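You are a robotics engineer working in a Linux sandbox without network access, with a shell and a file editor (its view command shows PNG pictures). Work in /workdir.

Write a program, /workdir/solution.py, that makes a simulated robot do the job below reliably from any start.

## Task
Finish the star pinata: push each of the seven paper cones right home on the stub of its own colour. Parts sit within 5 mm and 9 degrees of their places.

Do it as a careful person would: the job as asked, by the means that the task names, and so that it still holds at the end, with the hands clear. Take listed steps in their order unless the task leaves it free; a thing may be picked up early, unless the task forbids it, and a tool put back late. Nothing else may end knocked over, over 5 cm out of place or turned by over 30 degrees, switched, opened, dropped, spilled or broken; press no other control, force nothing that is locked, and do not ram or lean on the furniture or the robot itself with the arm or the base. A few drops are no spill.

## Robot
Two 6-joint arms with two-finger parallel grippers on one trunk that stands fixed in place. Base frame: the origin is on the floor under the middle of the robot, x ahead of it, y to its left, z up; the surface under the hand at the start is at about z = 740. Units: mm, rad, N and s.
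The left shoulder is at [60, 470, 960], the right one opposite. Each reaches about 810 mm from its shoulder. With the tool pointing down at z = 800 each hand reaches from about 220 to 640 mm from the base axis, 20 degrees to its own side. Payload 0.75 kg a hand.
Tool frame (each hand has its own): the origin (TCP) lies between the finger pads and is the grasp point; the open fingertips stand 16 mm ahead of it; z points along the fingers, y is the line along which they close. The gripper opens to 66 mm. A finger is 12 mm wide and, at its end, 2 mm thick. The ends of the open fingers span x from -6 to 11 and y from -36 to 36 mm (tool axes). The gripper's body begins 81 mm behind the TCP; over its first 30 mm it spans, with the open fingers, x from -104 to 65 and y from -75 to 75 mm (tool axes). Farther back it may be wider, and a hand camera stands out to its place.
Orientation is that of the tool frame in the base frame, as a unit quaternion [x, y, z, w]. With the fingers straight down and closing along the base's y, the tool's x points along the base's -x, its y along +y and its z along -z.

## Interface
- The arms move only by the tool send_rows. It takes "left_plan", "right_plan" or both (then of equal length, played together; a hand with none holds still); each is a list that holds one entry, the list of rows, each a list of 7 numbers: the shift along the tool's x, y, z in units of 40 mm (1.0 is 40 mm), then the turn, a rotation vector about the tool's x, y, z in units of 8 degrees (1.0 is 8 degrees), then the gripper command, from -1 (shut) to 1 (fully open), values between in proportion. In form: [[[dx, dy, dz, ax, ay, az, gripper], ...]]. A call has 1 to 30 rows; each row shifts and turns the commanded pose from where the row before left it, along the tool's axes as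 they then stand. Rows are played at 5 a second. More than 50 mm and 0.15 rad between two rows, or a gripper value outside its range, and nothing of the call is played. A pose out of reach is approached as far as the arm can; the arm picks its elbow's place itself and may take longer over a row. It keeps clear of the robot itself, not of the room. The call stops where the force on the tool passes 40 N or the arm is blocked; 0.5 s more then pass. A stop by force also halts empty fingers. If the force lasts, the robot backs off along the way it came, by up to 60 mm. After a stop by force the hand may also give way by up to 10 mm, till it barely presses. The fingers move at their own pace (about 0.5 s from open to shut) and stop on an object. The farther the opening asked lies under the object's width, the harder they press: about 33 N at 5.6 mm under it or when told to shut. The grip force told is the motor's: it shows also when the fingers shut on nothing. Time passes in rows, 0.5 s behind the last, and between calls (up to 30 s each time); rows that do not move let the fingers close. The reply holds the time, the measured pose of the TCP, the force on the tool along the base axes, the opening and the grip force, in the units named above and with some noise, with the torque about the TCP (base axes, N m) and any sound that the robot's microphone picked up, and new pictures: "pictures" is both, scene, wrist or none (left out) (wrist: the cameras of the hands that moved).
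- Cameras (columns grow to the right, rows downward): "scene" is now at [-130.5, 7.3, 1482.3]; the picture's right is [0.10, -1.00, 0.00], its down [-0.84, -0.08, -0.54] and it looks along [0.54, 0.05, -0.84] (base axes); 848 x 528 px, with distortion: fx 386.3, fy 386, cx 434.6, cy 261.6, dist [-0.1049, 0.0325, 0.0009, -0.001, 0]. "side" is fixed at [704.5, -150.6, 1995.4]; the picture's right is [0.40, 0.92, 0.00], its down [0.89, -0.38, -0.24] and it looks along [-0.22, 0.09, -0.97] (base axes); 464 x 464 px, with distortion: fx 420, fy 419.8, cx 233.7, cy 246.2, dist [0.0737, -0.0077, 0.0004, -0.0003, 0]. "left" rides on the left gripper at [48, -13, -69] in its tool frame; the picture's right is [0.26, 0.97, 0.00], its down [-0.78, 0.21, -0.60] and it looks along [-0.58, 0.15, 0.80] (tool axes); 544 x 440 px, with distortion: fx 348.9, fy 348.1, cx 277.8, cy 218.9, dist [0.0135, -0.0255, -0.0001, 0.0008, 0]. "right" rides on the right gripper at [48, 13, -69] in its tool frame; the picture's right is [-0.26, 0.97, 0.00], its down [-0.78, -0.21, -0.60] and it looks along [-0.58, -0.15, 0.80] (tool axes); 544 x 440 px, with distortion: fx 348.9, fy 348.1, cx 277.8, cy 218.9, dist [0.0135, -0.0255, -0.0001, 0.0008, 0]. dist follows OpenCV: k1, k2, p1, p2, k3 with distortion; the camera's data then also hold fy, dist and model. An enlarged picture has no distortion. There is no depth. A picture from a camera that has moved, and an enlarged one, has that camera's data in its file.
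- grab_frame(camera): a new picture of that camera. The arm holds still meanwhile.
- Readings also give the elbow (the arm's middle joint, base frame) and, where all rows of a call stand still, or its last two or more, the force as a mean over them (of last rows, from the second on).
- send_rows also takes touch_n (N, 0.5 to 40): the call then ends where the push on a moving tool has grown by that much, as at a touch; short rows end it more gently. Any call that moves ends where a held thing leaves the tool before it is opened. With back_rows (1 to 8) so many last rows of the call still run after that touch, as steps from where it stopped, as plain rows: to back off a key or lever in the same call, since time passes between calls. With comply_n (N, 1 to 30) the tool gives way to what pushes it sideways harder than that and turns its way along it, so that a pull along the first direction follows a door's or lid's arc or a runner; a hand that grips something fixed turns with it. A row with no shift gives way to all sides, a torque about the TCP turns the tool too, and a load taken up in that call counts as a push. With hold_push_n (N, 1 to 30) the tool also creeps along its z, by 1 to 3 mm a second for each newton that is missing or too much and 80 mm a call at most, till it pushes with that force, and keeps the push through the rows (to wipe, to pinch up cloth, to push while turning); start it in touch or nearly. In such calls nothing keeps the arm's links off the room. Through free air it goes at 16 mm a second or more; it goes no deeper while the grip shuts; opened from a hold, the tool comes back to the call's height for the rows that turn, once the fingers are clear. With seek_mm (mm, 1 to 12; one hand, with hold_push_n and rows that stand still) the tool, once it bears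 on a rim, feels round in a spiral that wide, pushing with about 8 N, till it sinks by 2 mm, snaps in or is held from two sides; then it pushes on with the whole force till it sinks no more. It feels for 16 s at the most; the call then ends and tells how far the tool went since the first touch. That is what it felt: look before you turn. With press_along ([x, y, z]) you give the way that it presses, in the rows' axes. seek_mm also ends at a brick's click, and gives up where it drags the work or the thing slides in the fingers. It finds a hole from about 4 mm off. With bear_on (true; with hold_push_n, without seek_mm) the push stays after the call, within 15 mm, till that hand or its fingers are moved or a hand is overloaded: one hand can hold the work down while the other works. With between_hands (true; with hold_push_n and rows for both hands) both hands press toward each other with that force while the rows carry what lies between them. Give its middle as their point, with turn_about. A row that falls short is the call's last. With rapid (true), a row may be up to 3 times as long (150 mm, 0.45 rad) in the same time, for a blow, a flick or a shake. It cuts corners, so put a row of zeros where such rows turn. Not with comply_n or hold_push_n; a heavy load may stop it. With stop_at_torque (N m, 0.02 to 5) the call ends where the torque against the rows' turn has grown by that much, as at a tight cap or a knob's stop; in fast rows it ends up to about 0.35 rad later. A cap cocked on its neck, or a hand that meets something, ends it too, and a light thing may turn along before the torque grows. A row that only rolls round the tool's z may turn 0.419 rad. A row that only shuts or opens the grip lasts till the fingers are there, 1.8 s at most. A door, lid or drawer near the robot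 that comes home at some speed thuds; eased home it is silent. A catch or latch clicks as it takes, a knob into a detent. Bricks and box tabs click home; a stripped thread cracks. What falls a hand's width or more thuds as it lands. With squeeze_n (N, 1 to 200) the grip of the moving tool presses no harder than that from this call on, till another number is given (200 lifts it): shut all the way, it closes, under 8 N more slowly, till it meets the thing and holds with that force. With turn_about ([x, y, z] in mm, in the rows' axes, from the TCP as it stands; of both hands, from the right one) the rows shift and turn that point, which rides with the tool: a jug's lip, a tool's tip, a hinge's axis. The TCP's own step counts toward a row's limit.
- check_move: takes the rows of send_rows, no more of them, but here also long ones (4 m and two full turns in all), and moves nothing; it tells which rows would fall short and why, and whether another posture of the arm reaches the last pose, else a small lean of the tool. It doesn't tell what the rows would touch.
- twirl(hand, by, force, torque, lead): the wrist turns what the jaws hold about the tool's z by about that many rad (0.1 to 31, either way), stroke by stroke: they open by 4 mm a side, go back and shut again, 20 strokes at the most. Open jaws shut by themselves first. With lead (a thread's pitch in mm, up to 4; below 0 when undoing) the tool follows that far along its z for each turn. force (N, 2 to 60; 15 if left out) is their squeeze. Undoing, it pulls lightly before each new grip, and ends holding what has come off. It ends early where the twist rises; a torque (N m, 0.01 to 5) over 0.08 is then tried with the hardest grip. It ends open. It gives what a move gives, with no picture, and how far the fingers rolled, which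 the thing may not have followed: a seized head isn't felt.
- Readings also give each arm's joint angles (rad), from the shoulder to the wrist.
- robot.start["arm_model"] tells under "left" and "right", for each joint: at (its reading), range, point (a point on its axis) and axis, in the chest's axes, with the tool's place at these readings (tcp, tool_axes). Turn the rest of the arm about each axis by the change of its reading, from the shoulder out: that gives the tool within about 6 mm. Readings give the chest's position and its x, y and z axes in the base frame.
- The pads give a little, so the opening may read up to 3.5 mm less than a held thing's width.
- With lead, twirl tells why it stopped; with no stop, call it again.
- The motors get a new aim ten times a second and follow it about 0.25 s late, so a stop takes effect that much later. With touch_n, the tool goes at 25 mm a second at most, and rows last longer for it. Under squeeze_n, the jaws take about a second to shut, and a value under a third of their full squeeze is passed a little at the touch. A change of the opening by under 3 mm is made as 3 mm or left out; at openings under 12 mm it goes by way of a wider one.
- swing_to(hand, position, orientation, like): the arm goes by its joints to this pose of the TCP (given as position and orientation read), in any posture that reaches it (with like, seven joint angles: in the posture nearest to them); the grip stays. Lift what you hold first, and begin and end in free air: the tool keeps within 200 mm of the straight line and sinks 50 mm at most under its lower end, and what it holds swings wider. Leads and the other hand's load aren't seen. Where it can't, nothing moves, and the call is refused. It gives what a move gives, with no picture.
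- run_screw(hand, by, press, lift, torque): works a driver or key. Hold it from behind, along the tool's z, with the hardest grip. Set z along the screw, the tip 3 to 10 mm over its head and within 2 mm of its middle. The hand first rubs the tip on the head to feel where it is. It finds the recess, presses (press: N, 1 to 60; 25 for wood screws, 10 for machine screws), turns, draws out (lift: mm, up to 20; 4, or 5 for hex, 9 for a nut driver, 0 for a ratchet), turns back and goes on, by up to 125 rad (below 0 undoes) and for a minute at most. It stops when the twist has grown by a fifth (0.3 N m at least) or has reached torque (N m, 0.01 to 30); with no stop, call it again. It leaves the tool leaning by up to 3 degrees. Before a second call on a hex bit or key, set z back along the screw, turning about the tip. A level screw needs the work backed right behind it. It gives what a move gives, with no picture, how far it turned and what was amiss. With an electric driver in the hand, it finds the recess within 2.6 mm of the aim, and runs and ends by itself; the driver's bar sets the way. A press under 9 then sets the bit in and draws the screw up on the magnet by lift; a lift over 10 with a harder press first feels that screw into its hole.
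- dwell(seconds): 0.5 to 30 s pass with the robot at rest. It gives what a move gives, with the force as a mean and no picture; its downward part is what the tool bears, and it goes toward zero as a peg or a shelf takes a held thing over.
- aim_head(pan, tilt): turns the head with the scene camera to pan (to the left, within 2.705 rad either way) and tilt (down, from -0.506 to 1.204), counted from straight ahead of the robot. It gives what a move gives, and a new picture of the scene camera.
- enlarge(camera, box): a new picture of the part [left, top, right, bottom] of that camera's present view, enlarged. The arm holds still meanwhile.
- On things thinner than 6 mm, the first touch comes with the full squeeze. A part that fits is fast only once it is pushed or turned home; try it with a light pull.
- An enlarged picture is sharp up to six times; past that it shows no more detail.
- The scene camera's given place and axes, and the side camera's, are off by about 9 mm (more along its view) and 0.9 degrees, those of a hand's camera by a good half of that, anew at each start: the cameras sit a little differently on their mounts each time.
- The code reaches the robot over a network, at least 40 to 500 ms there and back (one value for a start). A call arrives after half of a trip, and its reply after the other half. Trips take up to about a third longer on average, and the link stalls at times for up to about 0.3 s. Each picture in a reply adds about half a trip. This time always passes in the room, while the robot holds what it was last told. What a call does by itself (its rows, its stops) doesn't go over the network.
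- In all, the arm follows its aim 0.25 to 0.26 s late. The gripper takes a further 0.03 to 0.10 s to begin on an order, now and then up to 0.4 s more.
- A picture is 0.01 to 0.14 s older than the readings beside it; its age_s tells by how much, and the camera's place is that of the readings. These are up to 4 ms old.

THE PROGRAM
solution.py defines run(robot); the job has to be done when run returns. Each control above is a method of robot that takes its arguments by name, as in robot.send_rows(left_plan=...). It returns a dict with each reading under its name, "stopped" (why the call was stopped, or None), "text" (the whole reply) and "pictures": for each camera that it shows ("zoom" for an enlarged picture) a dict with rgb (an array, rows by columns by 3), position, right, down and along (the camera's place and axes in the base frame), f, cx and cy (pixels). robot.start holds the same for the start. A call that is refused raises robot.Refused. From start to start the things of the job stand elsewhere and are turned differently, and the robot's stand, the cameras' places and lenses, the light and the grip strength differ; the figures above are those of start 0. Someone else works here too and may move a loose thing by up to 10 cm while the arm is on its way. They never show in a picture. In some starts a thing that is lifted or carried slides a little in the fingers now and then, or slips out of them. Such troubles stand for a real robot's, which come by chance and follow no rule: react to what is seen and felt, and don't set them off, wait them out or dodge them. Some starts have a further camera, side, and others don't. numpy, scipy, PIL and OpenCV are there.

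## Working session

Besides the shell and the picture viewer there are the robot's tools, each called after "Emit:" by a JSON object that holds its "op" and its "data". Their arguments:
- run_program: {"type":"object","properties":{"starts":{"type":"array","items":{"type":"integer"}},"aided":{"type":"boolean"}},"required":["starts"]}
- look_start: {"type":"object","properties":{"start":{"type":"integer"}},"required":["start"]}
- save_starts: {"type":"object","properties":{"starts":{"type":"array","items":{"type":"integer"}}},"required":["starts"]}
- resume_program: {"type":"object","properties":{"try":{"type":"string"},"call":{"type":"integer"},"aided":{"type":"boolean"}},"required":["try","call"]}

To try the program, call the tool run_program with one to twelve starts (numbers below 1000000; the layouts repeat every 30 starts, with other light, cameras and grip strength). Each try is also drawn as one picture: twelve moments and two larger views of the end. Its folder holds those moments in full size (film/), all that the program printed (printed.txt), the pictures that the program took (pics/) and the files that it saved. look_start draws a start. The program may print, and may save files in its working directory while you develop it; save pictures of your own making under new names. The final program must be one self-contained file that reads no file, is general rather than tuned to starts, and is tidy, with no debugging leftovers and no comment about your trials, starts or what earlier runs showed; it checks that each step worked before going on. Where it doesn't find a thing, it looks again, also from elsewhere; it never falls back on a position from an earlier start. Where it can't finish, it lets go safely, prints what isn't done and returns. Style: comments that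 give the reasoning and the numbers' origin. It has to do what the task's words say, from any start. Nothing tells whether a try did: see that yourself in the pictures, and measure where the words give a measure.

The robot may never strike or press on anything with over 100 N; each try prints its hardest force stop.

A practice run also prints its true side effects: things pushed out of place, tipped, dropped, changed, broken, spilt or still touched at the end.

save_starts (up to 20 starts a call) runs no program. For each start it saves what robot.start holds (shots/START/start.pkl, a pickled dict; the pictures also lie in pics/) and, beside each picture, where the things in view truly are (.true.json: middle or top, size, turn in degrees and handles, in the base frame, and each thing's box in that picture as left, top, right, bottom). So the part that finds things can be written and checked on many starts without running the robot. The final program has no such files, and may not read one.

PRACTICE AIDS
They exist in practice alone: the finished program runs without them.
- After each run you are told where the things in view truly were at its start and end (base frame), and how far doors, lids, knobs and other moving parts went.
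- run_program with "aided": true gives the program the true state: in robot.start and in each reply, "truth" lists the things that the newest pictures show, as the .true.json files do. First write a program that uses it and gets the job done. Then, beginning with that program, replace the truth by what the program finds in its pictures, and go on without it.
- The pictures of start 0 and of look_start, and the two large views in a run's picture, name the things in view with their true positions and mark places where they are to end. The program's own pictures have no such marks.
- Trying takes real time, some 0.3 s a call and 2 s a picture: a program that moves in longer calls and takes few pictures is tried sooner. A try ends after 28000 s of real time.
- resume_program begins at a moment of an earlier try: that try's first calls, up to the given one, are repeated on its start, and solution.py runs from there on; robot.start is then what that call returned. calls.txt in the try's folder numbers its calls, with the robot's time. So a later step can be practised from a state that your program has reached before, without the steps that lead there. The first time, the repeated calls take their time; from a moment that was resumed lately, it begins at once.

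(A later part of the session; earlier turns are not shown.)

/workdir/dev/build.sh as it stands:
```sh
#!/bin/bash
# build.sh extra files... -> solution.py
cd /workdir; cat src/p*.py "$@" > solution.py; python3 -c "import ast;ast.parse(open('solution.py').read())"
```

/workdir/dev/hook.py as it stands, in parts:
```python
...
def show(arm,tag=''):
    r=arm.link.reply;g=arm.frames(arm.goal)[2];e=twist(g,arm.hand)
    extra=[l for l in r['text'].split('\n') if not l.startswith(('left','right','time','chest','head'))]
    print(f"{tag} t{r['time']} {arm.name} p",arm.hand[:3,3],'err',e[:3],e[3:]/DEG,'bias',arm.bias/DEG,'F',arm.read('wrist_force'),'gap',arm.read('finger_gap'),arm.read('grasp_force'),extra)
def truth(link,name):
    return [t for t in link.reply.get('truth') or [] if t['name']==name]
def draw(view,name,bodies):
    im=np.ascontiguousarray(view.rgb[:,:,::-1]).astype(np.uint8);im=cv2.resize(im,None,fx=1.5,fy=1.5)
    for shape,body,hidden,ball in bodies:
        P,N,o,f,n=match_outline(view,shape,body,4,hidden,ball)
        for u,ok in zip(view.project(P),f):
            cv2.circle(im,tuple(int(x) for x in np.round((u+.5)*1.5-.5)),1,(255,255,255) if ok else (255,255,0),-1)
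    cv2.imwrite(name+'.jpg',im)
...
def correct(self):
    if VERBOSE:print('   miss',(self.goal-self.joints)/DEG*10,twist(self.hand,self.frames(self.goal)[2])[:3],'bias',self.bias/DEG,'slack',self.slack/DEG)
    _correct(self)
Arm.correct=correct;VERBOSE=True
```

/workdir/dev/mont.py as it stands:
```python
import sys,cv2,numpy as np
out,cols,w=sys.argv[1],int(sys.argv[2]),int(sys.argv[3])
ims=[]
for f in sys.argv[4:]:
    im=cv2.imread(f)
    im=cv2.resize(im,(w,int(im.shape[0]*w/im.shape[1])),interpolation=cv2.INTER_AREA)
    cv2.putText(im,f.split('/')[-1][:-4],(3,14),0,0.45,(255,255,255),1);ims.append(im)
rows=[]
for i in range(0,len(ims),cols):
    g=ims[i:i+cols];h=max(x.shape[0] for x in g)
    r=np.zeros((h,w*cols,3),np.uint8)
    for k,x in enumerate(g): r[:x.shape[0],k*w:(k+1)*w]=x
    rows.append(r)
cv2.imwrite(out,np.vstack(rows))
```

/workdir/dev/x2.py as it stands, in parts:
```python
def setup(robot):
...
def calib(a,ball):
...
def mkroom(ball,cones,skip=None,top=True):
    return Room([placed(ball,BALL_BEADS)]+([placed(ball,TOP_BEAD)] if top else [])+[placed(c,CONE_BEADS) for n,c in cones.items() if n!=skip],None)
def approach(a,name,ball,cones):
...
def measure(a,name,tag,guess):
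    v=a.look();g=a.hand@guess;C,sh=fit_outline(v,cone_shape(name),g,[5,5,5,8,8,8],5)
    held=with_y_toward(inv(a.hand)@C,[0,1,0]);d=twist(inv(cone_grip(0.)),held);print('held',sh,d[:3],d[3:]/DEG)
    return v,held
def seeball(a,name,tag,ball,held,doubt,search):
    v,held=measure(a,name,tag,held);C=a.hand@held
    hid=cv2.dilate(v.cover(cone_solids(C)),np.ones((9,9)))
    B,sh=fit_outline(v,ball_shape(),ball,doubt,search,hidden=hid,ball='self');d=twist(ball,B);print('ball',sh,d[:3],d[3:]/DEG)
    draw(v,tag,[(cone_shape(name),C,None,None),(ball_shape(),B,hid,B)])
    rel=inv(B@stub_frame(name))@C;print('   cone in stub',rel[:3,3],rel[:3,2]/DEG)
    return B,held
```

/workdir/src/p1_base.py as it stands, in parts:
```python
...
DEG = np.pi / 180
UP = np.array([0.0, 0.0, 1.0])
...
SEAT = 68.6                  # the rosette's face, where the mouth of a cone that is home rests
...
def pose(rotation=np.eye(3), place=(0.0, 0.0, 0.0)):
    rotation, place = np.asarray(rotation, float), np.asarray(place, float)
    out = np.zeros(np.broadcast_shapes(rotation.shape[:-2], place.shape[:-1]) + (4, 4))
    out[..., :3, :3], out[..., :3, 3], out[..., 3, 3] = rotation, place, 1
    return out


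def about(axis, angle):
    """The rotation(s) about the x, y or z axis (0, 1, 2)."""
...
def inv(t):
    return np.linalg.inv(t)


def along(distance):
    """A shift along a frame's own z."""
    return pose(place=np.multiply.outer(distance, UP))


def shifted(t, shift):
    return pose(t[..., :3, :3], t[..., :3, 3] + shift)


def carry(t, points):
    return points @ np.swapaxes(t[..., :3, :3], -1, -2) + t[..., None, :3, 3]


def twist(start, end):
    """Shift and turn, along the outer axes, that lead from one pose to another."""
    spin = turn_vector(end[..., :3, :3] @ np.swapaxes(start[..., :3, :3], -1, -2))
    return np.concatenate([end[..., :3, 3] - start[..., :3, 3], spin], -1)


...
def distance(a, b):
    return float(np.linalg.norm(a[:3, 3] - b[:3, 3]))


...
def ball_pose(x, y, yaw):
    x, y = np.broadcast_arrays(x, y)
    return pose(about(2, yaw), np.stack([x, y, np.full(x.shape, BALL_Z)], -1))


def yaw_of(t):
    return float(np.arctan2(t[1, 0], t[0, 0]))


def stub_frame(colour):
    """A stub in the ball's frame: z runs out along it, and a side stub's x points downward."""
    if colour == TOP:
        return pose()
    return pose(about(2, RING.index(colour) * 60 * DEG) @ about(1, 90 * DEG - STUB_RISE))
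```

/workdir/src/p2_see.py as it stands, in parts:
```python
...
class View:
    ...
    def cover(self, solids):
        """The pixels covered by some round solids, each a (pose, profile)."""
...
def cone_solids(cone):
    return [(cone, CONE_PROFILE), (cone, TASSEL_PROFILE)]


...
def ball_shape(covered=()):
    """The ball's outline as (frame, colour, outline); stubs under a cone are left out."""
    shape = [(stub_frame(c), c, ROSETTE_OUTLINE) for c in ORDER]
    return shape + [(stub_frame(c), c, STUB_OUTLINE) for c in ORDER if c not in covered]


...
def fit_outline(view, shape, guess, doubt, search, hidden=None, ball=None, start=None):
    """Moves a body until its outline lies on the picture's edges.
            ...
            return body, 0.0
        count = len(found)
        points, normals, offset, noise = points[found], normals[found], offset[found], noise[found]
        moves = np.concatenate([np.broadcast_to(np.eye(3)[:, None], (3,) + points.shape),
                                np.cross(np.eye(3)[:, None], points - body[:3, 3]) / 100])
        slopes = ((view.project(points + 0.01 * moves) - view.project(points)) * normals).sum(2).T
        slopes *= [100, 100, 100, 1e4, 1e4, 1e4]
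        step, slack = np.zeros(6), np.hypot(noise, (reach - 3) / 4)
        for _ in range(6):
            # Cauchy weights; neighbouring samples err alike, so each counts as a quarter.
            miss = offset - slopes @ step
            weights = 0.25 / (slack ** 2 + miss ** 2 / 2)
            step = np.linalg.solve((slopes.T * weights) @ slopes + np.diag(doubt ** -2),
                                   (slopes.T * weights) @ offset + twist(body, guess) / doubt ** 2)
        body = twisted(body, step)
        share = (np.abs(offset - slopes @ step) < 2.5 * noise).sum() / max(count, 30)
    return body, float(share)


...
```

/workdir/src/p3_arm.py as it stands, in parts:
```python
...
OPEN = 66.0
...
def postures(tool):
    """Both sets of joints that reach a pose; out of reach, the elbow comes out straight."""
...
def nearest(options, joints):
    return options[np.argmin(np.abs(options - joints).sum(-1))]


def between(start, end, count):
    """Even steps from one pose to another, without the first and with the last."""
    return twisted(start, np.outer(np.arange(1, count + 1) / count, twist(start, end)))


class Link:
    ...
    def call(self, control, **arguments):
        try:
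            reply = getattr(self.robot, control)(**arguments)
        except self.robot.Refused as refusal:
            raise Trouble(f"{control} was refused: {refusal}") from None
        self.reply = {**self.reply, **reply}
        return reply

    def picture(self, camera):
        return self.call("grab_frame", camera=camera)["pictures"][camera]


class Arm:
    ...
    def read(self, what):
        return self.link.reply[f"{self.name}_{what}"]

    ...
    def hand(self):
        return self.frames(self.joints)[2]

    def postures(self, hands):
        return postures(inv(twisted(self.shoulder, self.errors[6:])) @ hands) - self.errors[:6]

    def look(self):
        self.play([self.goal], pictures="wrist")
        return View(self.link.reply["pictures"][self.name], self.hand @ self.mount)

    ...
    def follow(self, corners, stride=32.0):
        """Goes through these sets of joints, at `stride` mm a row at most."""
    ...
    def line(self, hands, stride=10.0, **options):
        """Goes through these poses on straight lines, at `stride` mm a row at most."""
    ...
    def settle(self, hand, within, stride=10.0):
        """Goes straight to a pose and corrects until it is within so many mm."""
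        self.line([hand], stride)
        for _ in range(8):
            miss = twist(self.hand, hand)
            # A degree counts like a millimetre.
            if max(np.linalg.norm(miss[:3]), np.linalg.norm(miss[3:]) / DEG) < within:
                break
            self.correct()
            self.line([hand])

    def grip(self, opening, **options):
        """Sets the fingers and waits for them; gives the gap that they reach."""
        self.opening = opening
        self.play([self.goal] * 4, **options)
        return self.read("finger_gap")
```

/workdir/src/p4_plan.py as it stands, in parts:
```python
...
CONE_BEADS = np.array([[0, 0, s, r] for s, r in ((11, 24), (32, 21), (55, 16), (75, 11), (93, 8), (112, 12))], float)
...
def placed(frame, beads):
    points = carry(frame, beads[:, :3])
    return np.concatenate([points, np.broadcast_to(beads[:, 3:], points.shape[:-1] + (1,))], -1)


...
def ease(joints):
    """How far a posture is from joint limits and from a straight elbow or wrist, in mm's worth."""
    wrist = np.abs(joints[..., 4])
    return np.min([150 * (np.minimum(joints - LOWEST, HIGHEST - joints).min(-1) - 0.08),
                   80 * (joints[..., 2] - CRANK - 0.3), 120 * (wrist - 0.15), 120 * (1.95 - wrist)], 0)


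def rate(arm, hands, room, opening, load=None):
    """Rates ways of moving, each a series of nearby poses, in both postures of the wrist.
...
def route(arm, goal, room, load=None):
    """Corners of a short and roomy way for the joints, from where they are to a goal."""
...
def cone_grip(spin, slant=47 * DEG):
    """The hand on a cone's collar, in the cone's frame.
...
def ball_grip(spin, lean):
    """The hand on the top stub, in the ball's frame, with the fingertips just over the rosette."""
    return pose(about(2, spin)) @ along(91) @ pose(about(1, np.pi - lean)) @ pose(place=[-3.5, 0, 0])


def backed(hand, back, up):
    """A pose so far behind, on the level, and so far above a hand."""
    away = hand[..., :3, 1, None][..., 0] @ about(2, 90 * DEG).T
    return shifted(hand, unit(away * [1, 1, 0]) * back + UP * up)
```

View /workdir/pics/m.png

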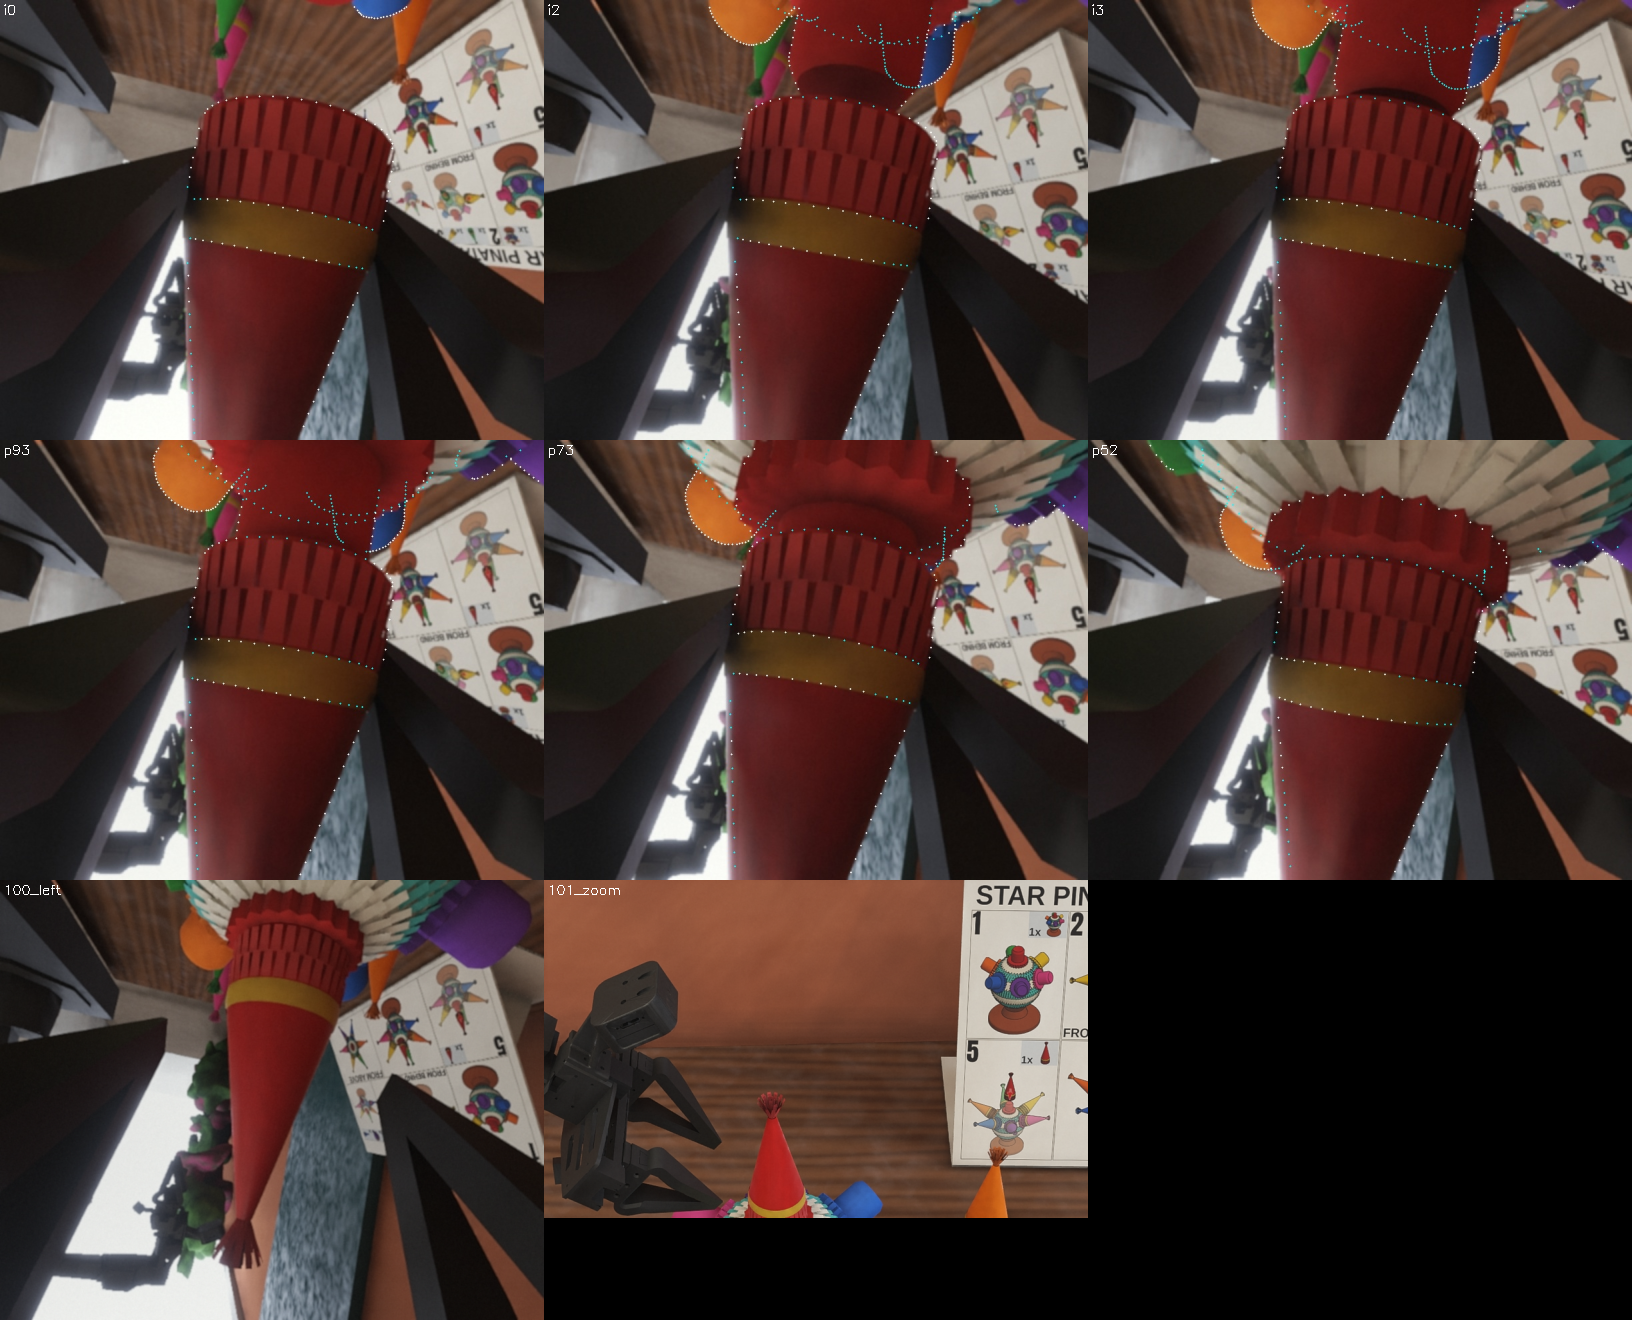

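```bash
cd /workdir
sed -i 's/VERBOSE=True/VERBOSE=False/' dev/hook.py
python3 - <<'EOF'
s=open('src/p3_arm.py').read()
s=s.replace('''        for _ in range(8):
            miss = twist(self.hand, hand)
            # A degree counts like a millimetre.
            if max(np.linalg.norm(miss[:3]), np.linalg.norm(miss[3:]) / DEG) < within:
                break
''','''        for _ in range(6):
            if distance(self.hand, hand) < within:
                break
''')
open('src/p3_arm.py','w').write(s)
EOF
cat > dev/x3.py <<'EOF'
def run(robot):
    link,L,R,ball,cones=setup(robot);a=R;calib(a,ball);name='orange'
    c=approach(a,name,ball,cones)
    a.grip(0,squeeze_n=12);show(a,'grip')
    a.line([shifted(a.hand,150*UP)],15);show(a,'lift')
    v,held=measure(a,name,'h',inv(cone_grip(0.)));del cones[name]
    spins=np.arange(-20,21,10)*DEG
    def H(ball,spin,s):return ball@stub_frame(name)@pose(about(2,spin))@along(s)@inv(held)
    seq=np.stack([H(ball,spins,s) for s in(150,113,90,68)],1)
    J,m=rate(a,seq,mkroom(ball,cones,top=True),45);m=20*np.minimum(ease(J).min(-1),60)/60-abs(spins);b,i=np.unravel_index(np.argmax(m),m.shape);print('best',m.max(),spins[i]/DEG,J[b,i,2]);sp=spins[i]
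    a.follow(route(a,J[b,i,0],mkroom(ball,cones),placed(held,CONE_BEADS)));a.settle(H(ball,sp,135),2)
    ball,held=seeball(a,name,'i0',ball,held,[6,6,4,1,1,2],8)
    for k,s in enumerate((120,110)):
        a.settle(H(ball,sp,s),1.3,5);show(a,f's{s}')
        ball,_=seeball(a,name,f'i{k+1}',ball,held,[2,2,2,.5,.5,1],3)
    S=ball@stub_frame(name)
    def step(s,look):
        a.line([H(ball,sp,s)],3);rel=inv(S)@a.hand@held;print('aim',s,'read',rel[:3,3],'F',S[:3,:3].T@a.read('wrist_force'),a.read('finger_gap'),[l for l in link.reply['text'].split('\n') if 'heard' in l])
        if look:
            a.look();tb=truth(link,'pinata ball')[0];Bt=ball_pose(*tb['centre'][:2],(tb['yaw']+180)*DEG)
            t=[t for t in truth(link,'paper cone') if t['centre'][2]>850][0]
            print('      truth ball',tb['centre'],tb['yaw'],tb['tilt'],'cone',carry(inv(Bt@stub_frame(name)),np.array([t['centre']]))[0]-[0,0,60.5],t['tilt'])
    for s in (105,100,95,90,85,80,76,72,68,65,62):step(s,s in(100,90,80,72,65,62))
    print('pull')
    for s in (68,72,76,80,84,88,92):step(s,s in(76,84,92))
    print('push')
    for s in (85,78,72,68,65,62,59,56,53,50):step(s,s in(72,62,56,53,50))
    print('pull')
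    for s in (60,68,72,76,80,84,88,92):step(s,s in(68,76,84,92))
    print('push')
    for s in (85,78,72,68,65,62,59,66):step(s,s in(59,66))
    a.grip(60);show(a,'open')
    a.line([a.hand@along(-70)]);v=a.look();print(link.reply['truth'])
    link.call('dwell',seconds=10);a.look();print(link.reply['truth'])
EOF
dev/build.sh dev/hook.py dev/x2.py dev/x3.py
```

```text
(no output)
```

Emit:
{"op": "run_program", "data": {"starts": [3], "aided": true}}

```text
start 3: the program ran to its end; ended at 165 s after 109 calls; force stops 0; side effects: none; picture: runs/012_start3/film.png
truly, at the start (base frame, mm): pinata ball middle [407.0, 12.0, 849.0], turned 63.0 degrees; paper cone middle [376.0, -346.0, 801.0], turned -88.0 degrees; paper cone middle [330.0, 452.0, 801.0], turned 9.0 degrees; paper cone middle [371.0, -235.0, 801.0], turned 174.0 degrees; paper cone middle [540.0, -192.0, 801.0], turned -136.0 degrees; paper cone middle [267.0, 273.0, 801.0], turned -39.0 degrees; paper cone middle [366.0, 301.0, 801.0], turned -163.0 degrees; paper cone middle [269.0, 190.0, 801.0], turned -144.0 degrees
truly, at the end (base frame, mm): pinata ball middle [417.0, 24.0, 849.0], turned 64.0 degrees; paper cone middle [376.0, -346.0, 801.0], turned -88.0 degrees; paper cone middle [330.0, 452.0, 801.0], turned 9.0 degrees; paper cone middle [371.0, -235.0, 801.0], turned 174.0 degrees; paper cone middle [428.0, -175.0, 757.0], turned -66.0 degrees; paper cone middle [267.0, 273.0, 801.0], turned -39.0 degrees; paper cone middle [366.0, 301.0, 801.0], turned -163.0 degrees; paper cone middle [269.0, 190.0, 801.0], turned -144.0 degrees; steamer lid middle [395.0, 825.0, 766.0], turned -90.0 degrees
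], 'size': [197.0, 178.0, 219.0], 'yaw': 64.0, 'tilt': 0, 'foot_top_z': [740.0, 959.0]}, {'name': 'paper cone', 'centre': [376.0, -346.0, 801.0], 'size': [45.0, 45.0, 121.0], 'yaw': -88.0, 'tilt': 0, 'foot_top_z': [740.0, 861.0]}, {'name': 'paper cone', 'centre': [330.0, 452.0, 801.0], 'size': [45.0, 45.0, 121.0], 'yaw': 9.0, 'tilt': 0, 'foot_top_z': [740.0, 861.0]}, {'name': 'paper cone', 'centre': [371.0, -235.0, 801.0], 'size': [45.0, 45.0, 121.0], 'yaw': 174.0, 'tilt': 0, 'foot_top_z': [740.0, 861.0]}, {'name': 'paper cone', 'centre': [428.0, -175.0, 757.0], 'size': [45.0, 45.0, 121.0], 'yaw': -66.0, 'tilt': 98, 'foot_top_z': [721.0, 792.0]}, {'name': 'paper cone', 'centre': [267.0, 273.0, 801.0], 'size': [45.0, 45.0, 121.0], 'yaw': -39.0, 'tilt': 0, 'foot_top_z': [740.0, 861.0]}, {'name': 'paper cone', 'centre': [366.0, 301.0, 801.0], 'size': [45.0, 45.0, 121.0], 'yaw': -163.0, 'tilt': 0, 'foot_top_z': [740.0, 861.0]}, {'name': 'paper cone', 'centre': [269.0, 190.0, 801.0], 'size': [45.0, 45.0, 121.0], 'yaw': -144.0, 'tilt': 0, 'foot_top_z': [740.0, 861.0]}, {'name': 'steamer lid', 'centre': [395.0, 825.0, 766.0], 'size': [196.0, 196.0, 53.0], 'yaw': -90.0, 'tilt': 0, 'foot_top_z': [740.0, 793.0]}]
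[{'name': 'pinata ball', 'centre': [417.0, 24.0, 849.0], 'size': [197.0, 178.0, 219.0], 'yaw': 64.0, 'tilt': 0, 'foot_top_z': [740.0, 959.0]}, {'name': 'paper cone', 'centre': [376.0, -346.0, 801.0], 'size': [45.0, 45.0, 121.0], 'yaw': -88.0, 'tilt': 0, 'foot_top_z': [740.0, 861.0]}, {'name': 'paper cone', 'centre': [330.0, 452.0, 801.0], 'size': [45.0, 45.0, 121.0], 'yaw': 9.0, 'tilt': 0, 'foot_top_z': [740.0, 861.0]}, {'name': 'paper cone', 'centre': [371.0, -235.0, 801.0], 'size': [45.0, 45.0, 121.0], 'yaw': 174.0, 'tilt': 0, 'foot_top_z': [740.0, 861.0]}, {'name': 'paper cone', 'centre': [428.0, -175.0, 757.0], 'size': [45.0, 45.0, 121.0], 'yaw': -66.0, 'tilt': 98, 'foot_top_z': [721.0, 792.0]}, {'name': 'paper cone', 'centre': [267.0, 273.0, 801.0], 'size': [45.0, 45.0, 121.0], 'yaw': -39.0, 'tilt': 0, 'foot_top_z': [740.0, 861.0]}, {'name': 'paper cone', 'centre': [366.0, 301.0, 801.0], 'size': [45.0, 45.0, 121.0], 'yaw': -163.0, 'tilt': 0, 'foot_top_z': [740.0, 861.0]}, {'name': 'paper cone', 'centre': [269.0, 190.0, 801.0], 'size': [45.0, 45.0, 121.0], 'yaw': -144.0, 'tilt': 0, 'foot_top_z': [740.0, 861.0]}, {'name': 'steamer lid', 'centre': [395.0, 825.0, 766.0], 'size': [196.0, 196.0, 53.0], 'yaw': -90.0, 'tilt': 0, 'foot_top_z': [740.0, 793.0]}]
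```

```bash
cd /workdir && d=$(ls -d runs/* | tail -1); cut -c1-200 $d/printed.txt | sed -n 9,110p; python3 dev/mont.py pics/m.png 3 544 $d/{orange0,orange2,i0,i1,i2}.jpg $(ls $d/pics/*right.png | tail -4)
```

```text
best 24.908009839625038 100.0 [ 0.3  1.   1.2 -2.2 -1.1  1.1]
hover t38.8 right p [ 550.9 -266.1  906.3] err [-2.2  0.3 -5. ] [ 0.7  0.7 -0. ] bias [0. 0. 0. 0. 0. 0.] F [0.8, 1.2, 1.7] gap 65.9 0.0 []
cone 0.711864406779661 [-3.   0.2 -1.9] [0.5 0.1 0. ]
go t44.0 right p [ 546.7 -246.5  789.7] err [ 0.  -0.   0.3] [0.3 0.5 0.1] bias [-0.2 -0.2 -0.6 -0.5 -0.3  0.2] F [-4.6, 0.2, 0.5] gap 65.9 0.1 []
cone 0.6991869918699187 [-0.1  0.5  1.9] [0.3 0.2 0. ]
go t46.5 right p [ 540.3 -215.7  776.1] err [-1.1  0.8 -0.1] [0.2 0.4 0.1] bias [-0.2 -0.2 -0.6 -0.5 -0.3  0.2] F [-6.2, -1.3, 2.8] gap 65.9 0.1 []
cone 0.6147540983606558 [ 0.1 -0.  -0.1] [ 0.3 -0.1 -0. ]
go t53.5 right p [ 536.6 -191.2  761. ] err [-0.5  0.6 -0.1] [ 0.2 -0.   0.2] bias [-0.2 -1.  -0.1 -0.6  0.1 -0.3] F [7.0, 1.4, -3.5] gap 65.9 0.1 []
cone 0.44761904761904764 [-3.  -1.1 -0.2] [-1.2  0.6 -0. ]
grip t57.7 right p [ 535.8 -191.9  760.3] err [-1.3 -0.1 -0.8] [ 0.1 -0.3 -0. ] bias [-0.2 -1.  -0.1 -0.6  0.1 -0.3] F [3.6, 1.2, 0.2] gap 42.5 10.0 []
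lift t60.4 right p [ 535.2 -193.4  908.8] err [-0.6 -1.5 -1.5] [ 0.2 -0.1  0.2] bias [-0.2 -1.  -0.1 -0.6  0.1 -0.3] F [0.6, 0.2, -4.2] gap 42.5 9.8 []
held 0.5784313725490197 [-1.  -0.5 -1.4] [-0.2  0.1  0.3]
best 16.061428824688463 -20.0 [ 0.8  0.4  1.7 -2.6 -0.9 -0.4]
held 0.6019417475728155 [ 0.7 -1.  -3.8] [ 0.2  4.8 -0.3]
ball 0.8817204301075269 [-3.3 -0.7 -0.6] [-0.1 -0.2 -0. ]
   cone in stub [ -5.4   3.6 133.4] [ 4.9 -0.9 57.1]
s120 t74.5 right p [ 345.2 -104.   908.5] err [ 0.3  0.5 -0.4] [ 0.  -0.  -0.2] bias [-0.1 -0.1  0.  -0.1  0.1 -0.1] F [-3.9, -3.0, -0.4] gap 42.2 9.6 []
held 0.625 [ 0.8 -1.  -3.8] [ 0.2  5.  -0.3]
ball 0.8380952380952381 [-0.1 -0.1  0. ] [0.  0.1 0.1]
   cone in stub [  0.2  -0.1 119.1] [ 0.1 -0.2 57.3]
s110 t76.8 right p [349.6 -97.1 905.1] err [ 0.3 -0.8  0. ] [-0.1 -0.1 -0.1] bias [-0.1 -0.1  0.  -0.1  0.1 -0.1] F [-3.7, -3.8, -0.2] gap 42.2 9.7 []
held 0.6 [ 0.9 -0.8 -3.7] [ 0.2  5.2 -0.2]
ball 0.7222222222222222 [ 0.1 -0.1 -0.2] [-0.   0.1 -0. ]
   cone in stub [ -0.1   0.6 110.1] [ 0.3 -0.3 57.3]
aim 105 read [  0.5  -0.5 104.5] F [ 1.  -2.4  4.8] 42.2 []
aim 100 read [  0.    0.  100.1] F [ 2.3 -1.   4.1] 42.2 []
      truth ball [407.0, 12.0, 849.0] 63.0 0 cone [ 0.3  0.2 99. ] 69
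aim 95 read [ 0.6  0.7 95.6] F [ 2.7 -1.8  5.6] 42.2 []
aim 90 read [ 0.3 -0.3 90.4] F [ 2.1 -1.4  4.6] 42.2 []
      truth ball [407.0, 12.0, 849.0] 63.0 0 cone [ 0.6  0.2 89.2] 69
aim 85 read [ 0.8 -0.4 84.8] F [ 2.6 -2.   5.3] 42.2 []
aim 80 read [ 0.5 -0.5 79.8] F [ 2.6 -1.8  5.4] 42.2 []
      truth ball [407.0, 12.0, 849.0] 63.0 0 cone [ 0.7 -0.4 78.6] 69
aim 76 read [ 0.4 -0.4 75.6] F [ 2.3 -1.7  6. ] 42.2 []
aim 72 read [ 0.6 -0.3 71.8] F [ 2.5 -2.5  5.4] 42.2 []
      truth ball [407.0, 12.0, 849.0] 63.0 0 cone [ 0.9 -0.4 71.3] 69
aim 68 read [ 0.4 -0.5 69.4] F [ 1.7 -2.2 10.9] 42.2 []
aim 65 read [ 0.6  0.3 66.2] F [ 1.6 -2.2 12.9] 42.2 []
      truth ball [408.0, 13.0, 849.0] 63.0 0 cone [-0.1  0.5 68.8] 68
aim 62 read [ 0.   0.4 64.5] F [ 0.2 -2.1 12.2] 42.2 []
      truth ball [409.0, 15.0, 849.0] 63.0 0 cone [-0.1  0.5 68.8] 68
pull
aim 68 read [ 1.   0.  64.9] F [-2.   1.3 -7.3] 42.5 []
aim 72 read [ 1.  -0.1 69.7] F [-2.7  2.2 -7.8] 42.9 []
aim 76 read [ 1.   0.1 73.7] F [-2.4  1.9 -8.1] 42.9 []
      truth ball [409.0, 15.0, 849.0] 63.0 0 cone [ 1.   0.1 79.5] 68
aim 80 read [ 1.   0.1 77.4] F [-2.2  1.6 -6.7] 42.9 []
aim 84 read [ 0.9  0.1 81.5] F [-2.4  1.7 -7. ] 42.9 []
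      truth ball [409.0, 15.0, 849.0] 63.0 0 cone [ 1.1  0.6 87.6] 68
aim 88 read [ 1.1  0.2 84.9] F [-2.3  1.5 -8.1] 42.9 []
aim 92 read [ 1.4 -0.2 89.9] F [-2.3  2.7 -6.6] 42.9 []
      truth ball [409.0, 15.0, 849.0] 63.0 0 cone [ 2.2  0.2 95.8] 68
push
aim 85 read [ 0.   0.7 84.5] F [ 2.4 -1.7  5.3] 42.9 []
aim 78 read [ 0.9  0.1 77.8] F [ 1.3 -1.9  4.9] 42.9 []
aim 72 read [ 0.   0.2 70.9] F [ 2.4 -1.8  5.4] 42.9 []
      truth ball [409.0, 15.0, 849.0] 63.0 0 cone [ 0.6  0.5 75.8] 68
aim 68 read [ 0.5  0.1 67.8] F [ 2.3 -1.8  5.2] 42.9 []
aim 65 read [ 0.9  0.1 64.6] F [ 2.  -1.5  7.2] 42.9 []
aim 62 read [ 0.4  0.4 63.9] F [ 1.7 -1.7 11.9] 42.9 []
      truth ball [409.0, 15.0, 849.0] 63.0 0 cone [ 1.2  0.9 69.2] 68
aim 59 read [-0.2  0.6 62.4] F [-0.5 -1.5 13.6] 42.9 []
aim 56 read [-1.9  1.4 59.1] F [-1.5 -2.  14.7] 42.9 []
      truth ball [412.0, 19.0, 849.0] 63.0 0 cone [-0.1  0.5 68.8] 68
aim 53 read [-3.1  1.9 55.3] F [-0.7 -3.2 15. ] 42.9 []
      truth ball [414.0, 22.0, 849.0] 63.0 0 cone [-0.1  0.5 68.8] 68
aim 50 read [-4.   2.2 53.3] F [-1.8 -1.6 15.2] 42.9 []
      truth ball [415.0, 24.0, 849.0] 63.0 0 cone [-0.2  1.4 68.4] 68
pull
aim 60 read [-2.7  1.  57.6] F [ -4.4   3.5 -10. ] 42.9 []
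aim 68 read [-3.   1.  64.7] F [-5.1  3.1 -9.2] 42.9 []
      truth ball [415.0, 24.0, 849.0] 63.0 0 cone [-2.1  1.9 79.7] 64
aim 72 read [-2.8  1.1 68.9] F [-4.5  2.4 -8.8] 42.9 []
aim 76 read [-2.8  1.1 73.2] F [-4.6  3.  -7.9] 42.9 []
      truth ball [415.0, 24.0, 849.0] 63.0 0 cone [-3.3  1.9 87.5] 63
aim 80 read [-2.6  1.  76.1] F [-3.4  3.2 -8.6] 42.5 []
aim 84 read [-2.8  1.1 80.2] F [-4.5  1.8 -8.5] 42.5 []
      truth ball [415.0, 24.0, 849.0] 63.0 0 cone [-3.6  2.  94.8] 63
aim 88 read [-0.3  0.8 84.9] F [-1.7  2.1 -6.7] 42.9 []
aim 92 read [ 2.9 -0.3 88.9] F [-1.2  1.3 -6.8] 42.5 []
      truth ball [415.0, 24.0, 849.0] 63.0 0 cone [  3.4  -0.2 104.1] 64
push
aim 85 read [-0.9 -0.6 84.3] F [ 2.1 -0.2  5.9] 42.9 []
aim 78 read [-1.4  0.6 77.9] F [ 1.7 -2.4  6. ] 42.9 []
aim 72 read [-1.9  0.5 71.5] F [ 1.4 -2.   7.1] 42.9 []
aim 68 read [-0.6  0.3 69.4] F [ 1. -2. 11.] 42.2 []
aim 65 read [ 0.6  0.1 66. ] F [ 1.4 -1.6 11.7] 41.4 []
aim 62 read [ 1.1  0.8 63.1] F [ 2.8 -1.8 12.2] 40.3 []
aim 59 read [ 1.5  1.5 60.8] F [ 2.3 -2.3 11.8] 40.3 []
      truth ball [417.0, 24.0, 850.0] 64.0 0 cone [20.2 -7.7 84.2] 88
aim 66 read [ 3.1  1.4 62.9] F [-1.3  3.1 -8.1] 40.0 []
      truth ball [417.0, 24.0, 849.0] 64.0 0 cone [22.6 -9.  87.5] 88
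open t150.5 right p [369.5 -59.7 884.8] err [ 1.6  0.4 -3.8] [-0.1  0.5 -0.3] bias [-0.1 -0.1  0.  -0.1  0.1 -0.1] F [0.7, 0.8, 0.8] gap 59.9 0.0 []
[{'name': 'pinata ball', 'centre': [417.0, 24.0, 849.0], 'size': [197.0, 178.0, 219.0], 'yaw': 64.0, 'tilt': 0, 'foot_top_z': [740.0, 959.0]}, {'name': 'paper cone', 'centre': [376.0, -346.0, 801.0], 
[{'name': 'pinata ball', 'centre': [417.0, 24.0, 849.0], 'size': [197.0, 178.0, 219.0], 'yaw': 64.0, 'tilt': 0, 'foot_top_z': [740.0, 959.0]}, {'name': 'paper cone', 'centre': [376.0, -346.0, 801.0], 
```

View /workdir/pics/m.png

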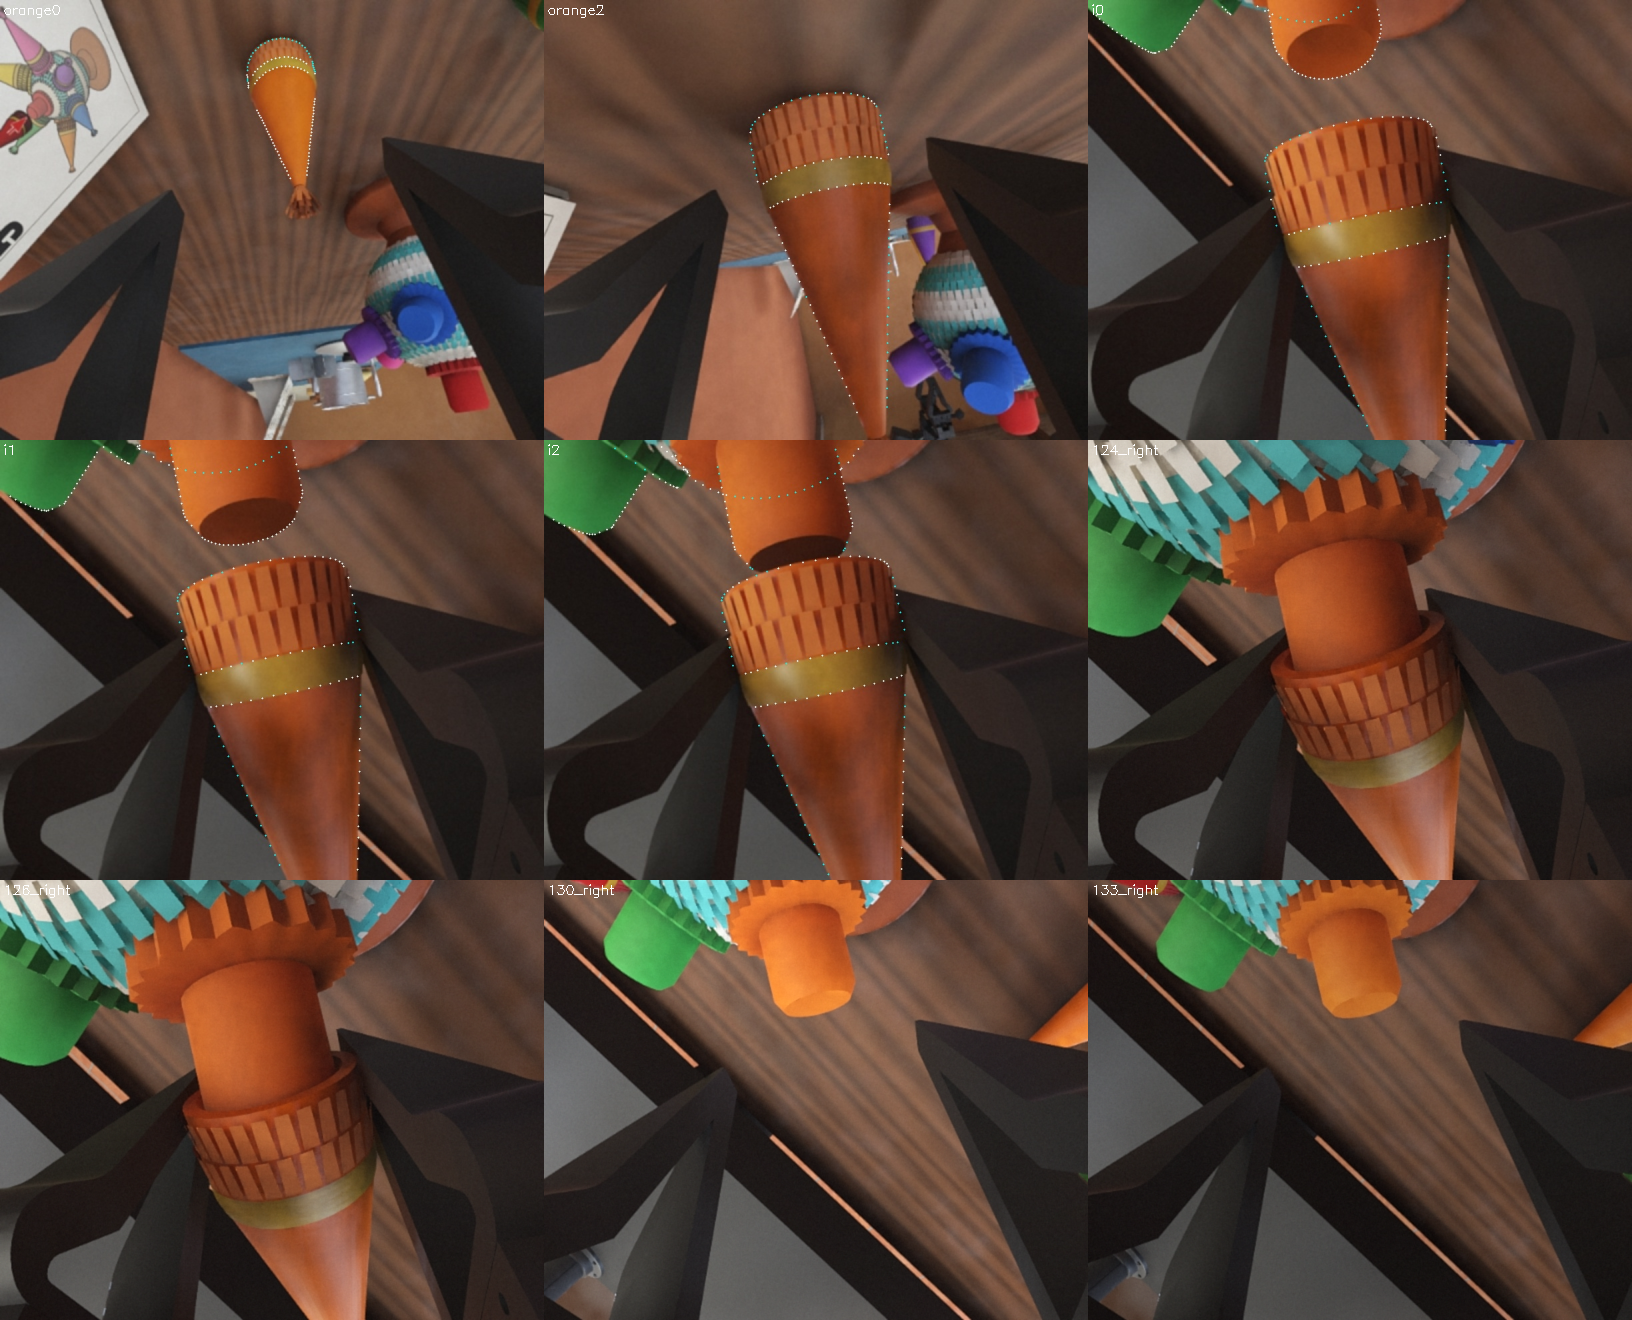

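```bash
cd /workdir
cat >> dev/x2.py <<'EOF'
def rel_truth(link,name):
    tb=truth(link,'pinata ball')[0];Bt=ball_pose(*tb['centre'][:2],(tb['yaw']+180)*DEG)
    o=[(carry(inv(Bt@stub_frame(name)),np.array([t['centre']]))[0]-[0,0,60.5+SEAT],t['tilt']) for t in truth(link,'paper cone')]
    print('      truth ball',tb['centre'],tb['yaw'],tb['tilt'],name,min(o,key=lambda x:np.linalg.norm(x[0])))
def insert(link,a,name,ball,cones,depths):
    c=approach(a,name,ball,cones)
    a.grip(0,squeeze_n=12);show(a,'grip')
    a.line([shifted(a.hand,150*UP)],15);show(a,'lift')
    v,held=measure(a,name,'h',inv(cone_grip(0.)));del cones[name]
    spins=np.arange(-20,21,10)*DEG if name!='red' else np.arange(0,360,10)*DEG
    def H(ball,spin,s):return ball@stub_frame(name)@pose(about(2,spin))@along(s)@inv(held)
    seq=np.stack([H(ball,spins,s) for s in(150,113,90,68)],1)
    J,m=rate(a,seq,mkroom(ball,cones,top=name!='red'),45);m=np.minimum(m.min(-1),0)+20*np.minimum(ease(J).min(-1),60)/60-abs(spins)*(name!='red');b,i=np.unravel_index(np.argmax(m),m.shape);print('best',m.max(),spins[i]/DEG,J[b,i,2]);sp=spins[i]
    a.follow(route(a,J[b,i,0],mkroom(ball,cones),placed(held,CONE_BEADS)));a.settle(H(ball,sp,130),2)
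    ball,held=seeball(a,name,name+'i0',ball,held,[6,6,4,1,1,2],8)
    for k,s in enumerate((115,)):
        a.settle(H(ball,sp,s),1.3,5);show(a,f's{s}')
        ball,_=seeball(a,name,f'{name}i{k+1}',ball,held,[2,2,2,.5,.5,1],3)
    a.settle(H(ball,sp,105),1.3,5)
    S=ball@stub_frame(name)
    for s,look in depths:
        a.line([H(ball,sp,s)],3);rel=inv(S)@a.hand@held;print('aim',s,'read',rel[:3,3],'F',S[:3,:3].T@a.read('wrist_force'),a.read('finger_gap'),[l for l in link.reply['text'].split('\n') if 'heard' in l])
        if look:a.look();rel_truth(link,name)
    a.grip(60);show(a,'open');a.look();rel_truth(link,name)
    a.line([a.hand@along(-70)]);v=a.look();rel_truth(link,name)
    link.call('dwell',seconds=20);a.look();rel_truth(link,name)
    cones[name]=S@along(SEAT)
EOF
cat > dev/x3.py <<'EOF'
def run(robot):
    link,L,R,ball,cones=setup(robot);a=R;calib(a,ball);name='orange'
    insert(link,a,name,ball,cones,[(95,0),(80,0),(72,0),(66,0),(63,1),(65,0)])
    a.grip(OPEN)
    # turn and carry
    spins=np.arange(0,360,15)*DEG;lean=20*DEG
    B1=ball_pose(ball[0,3]+70,ball[1,3]+20,yaw_of(ball)+100*DEG)
    path=np.concatenate([ball[None],between(ball,B1,10)])
    seq=path[None]@ball_grip(spins,lean)[:,None]
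    J,m=rate(a,seq,mkroom(ball,{},top=False),OPEN);m=ease(J).min(-1)+np.minimum(m.min(-1),0);b,i=np.unravel_index(np.argmax(m),m.shape);print('best',m.max(),spins[i]/DEG,J[b,i,0],J[b,i,-1])
    g=ball_grip(spins[i],lean)
    hover=backed(ball@g,60,90)@pose(about(1,25*DEG))
    a.follow(route(a,nearest(a.postures(hover),J[b,i,0]),mkroom(ball,cones)))
    for k,bk in enumerate((45,0)):
        v=a.look();hid=cv2.dilate(v.cover(cone_solids(cones['orange'])),np.ones((9,9)))
        B,sh=fit_outline(v,ball_shape(['orange']),ball,[8,8,4,1,1,3],10,hidden=hid,ball='self');d=twist(ball,B);print('ball',sh,d[:3],d[3:]/DEG);draw(v,f'b{k}',[(ball_shape(['orange']),B,hid,B)])
        ball=ball_pose(B[0,3],B[1,3],yaw_of(B));ball[2,3]=B[2,3]
        a.settle(ball@g@along(-bk),1.5);show(a,'go')
    a.look();a.grip(0,squeeze_n=200);show(a,'grip');a.look();rel_truth(link,name)
    up=shifted(ball,6*UP)@g
    a.line([up],3);show(a,'up')
    for k in range(6):
        a.correct();a.line([up]);show(a,'up');
        if distance(a.hand,up)<2:break
    a.look();rel_truth(link,name)
    for Bk in between(shifted(ball,6*UP),shifted(B1,6*UP),4):
        a.line([Bk@g],6);show(a,'mv');a.look();rel_truth(link,name)
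    a.bias*=0;a.line([B1@g],3);show(a,'down');a.settle(B1@g,2);show(a,'down');a.grip(OPEN);a.line([B1@g@along(-70)]);a.look();rel_truth(link,name)
    cones['orange']=B1@stub_frame('orange')@along(SEAT)
    park=pose(about(1,np.pi),[360,-560,1100]);a.follow(route(a,nearest(a.postures(park),np.array([0,0,1.5,0,1.5,0])),mkroom(B1,cones)))
    link.picture('scene');tb=truth(link,'pinata ball')[0];ball=ball_pose(*tb['centre'][:2],(tb['yaw']+180)*DEG)
    link.call('enlarge',camera='scene',box=[290,170,530,320])
    a=L;calib(a,ball)
    insert(link,a,'red',ball,cones,[(95,0),(80,0),(72,0),(66,0),(60,1),(54,0),(48,1),(42,0),(36,1),(30,1),(50,0),(65,0),(75,1),(85,1),(70,0),(60,1),(65,0)])
EOF
dev/build.sh dev/hook.py dev/x2.py dev/x3.py
```

```text
(no output)
```

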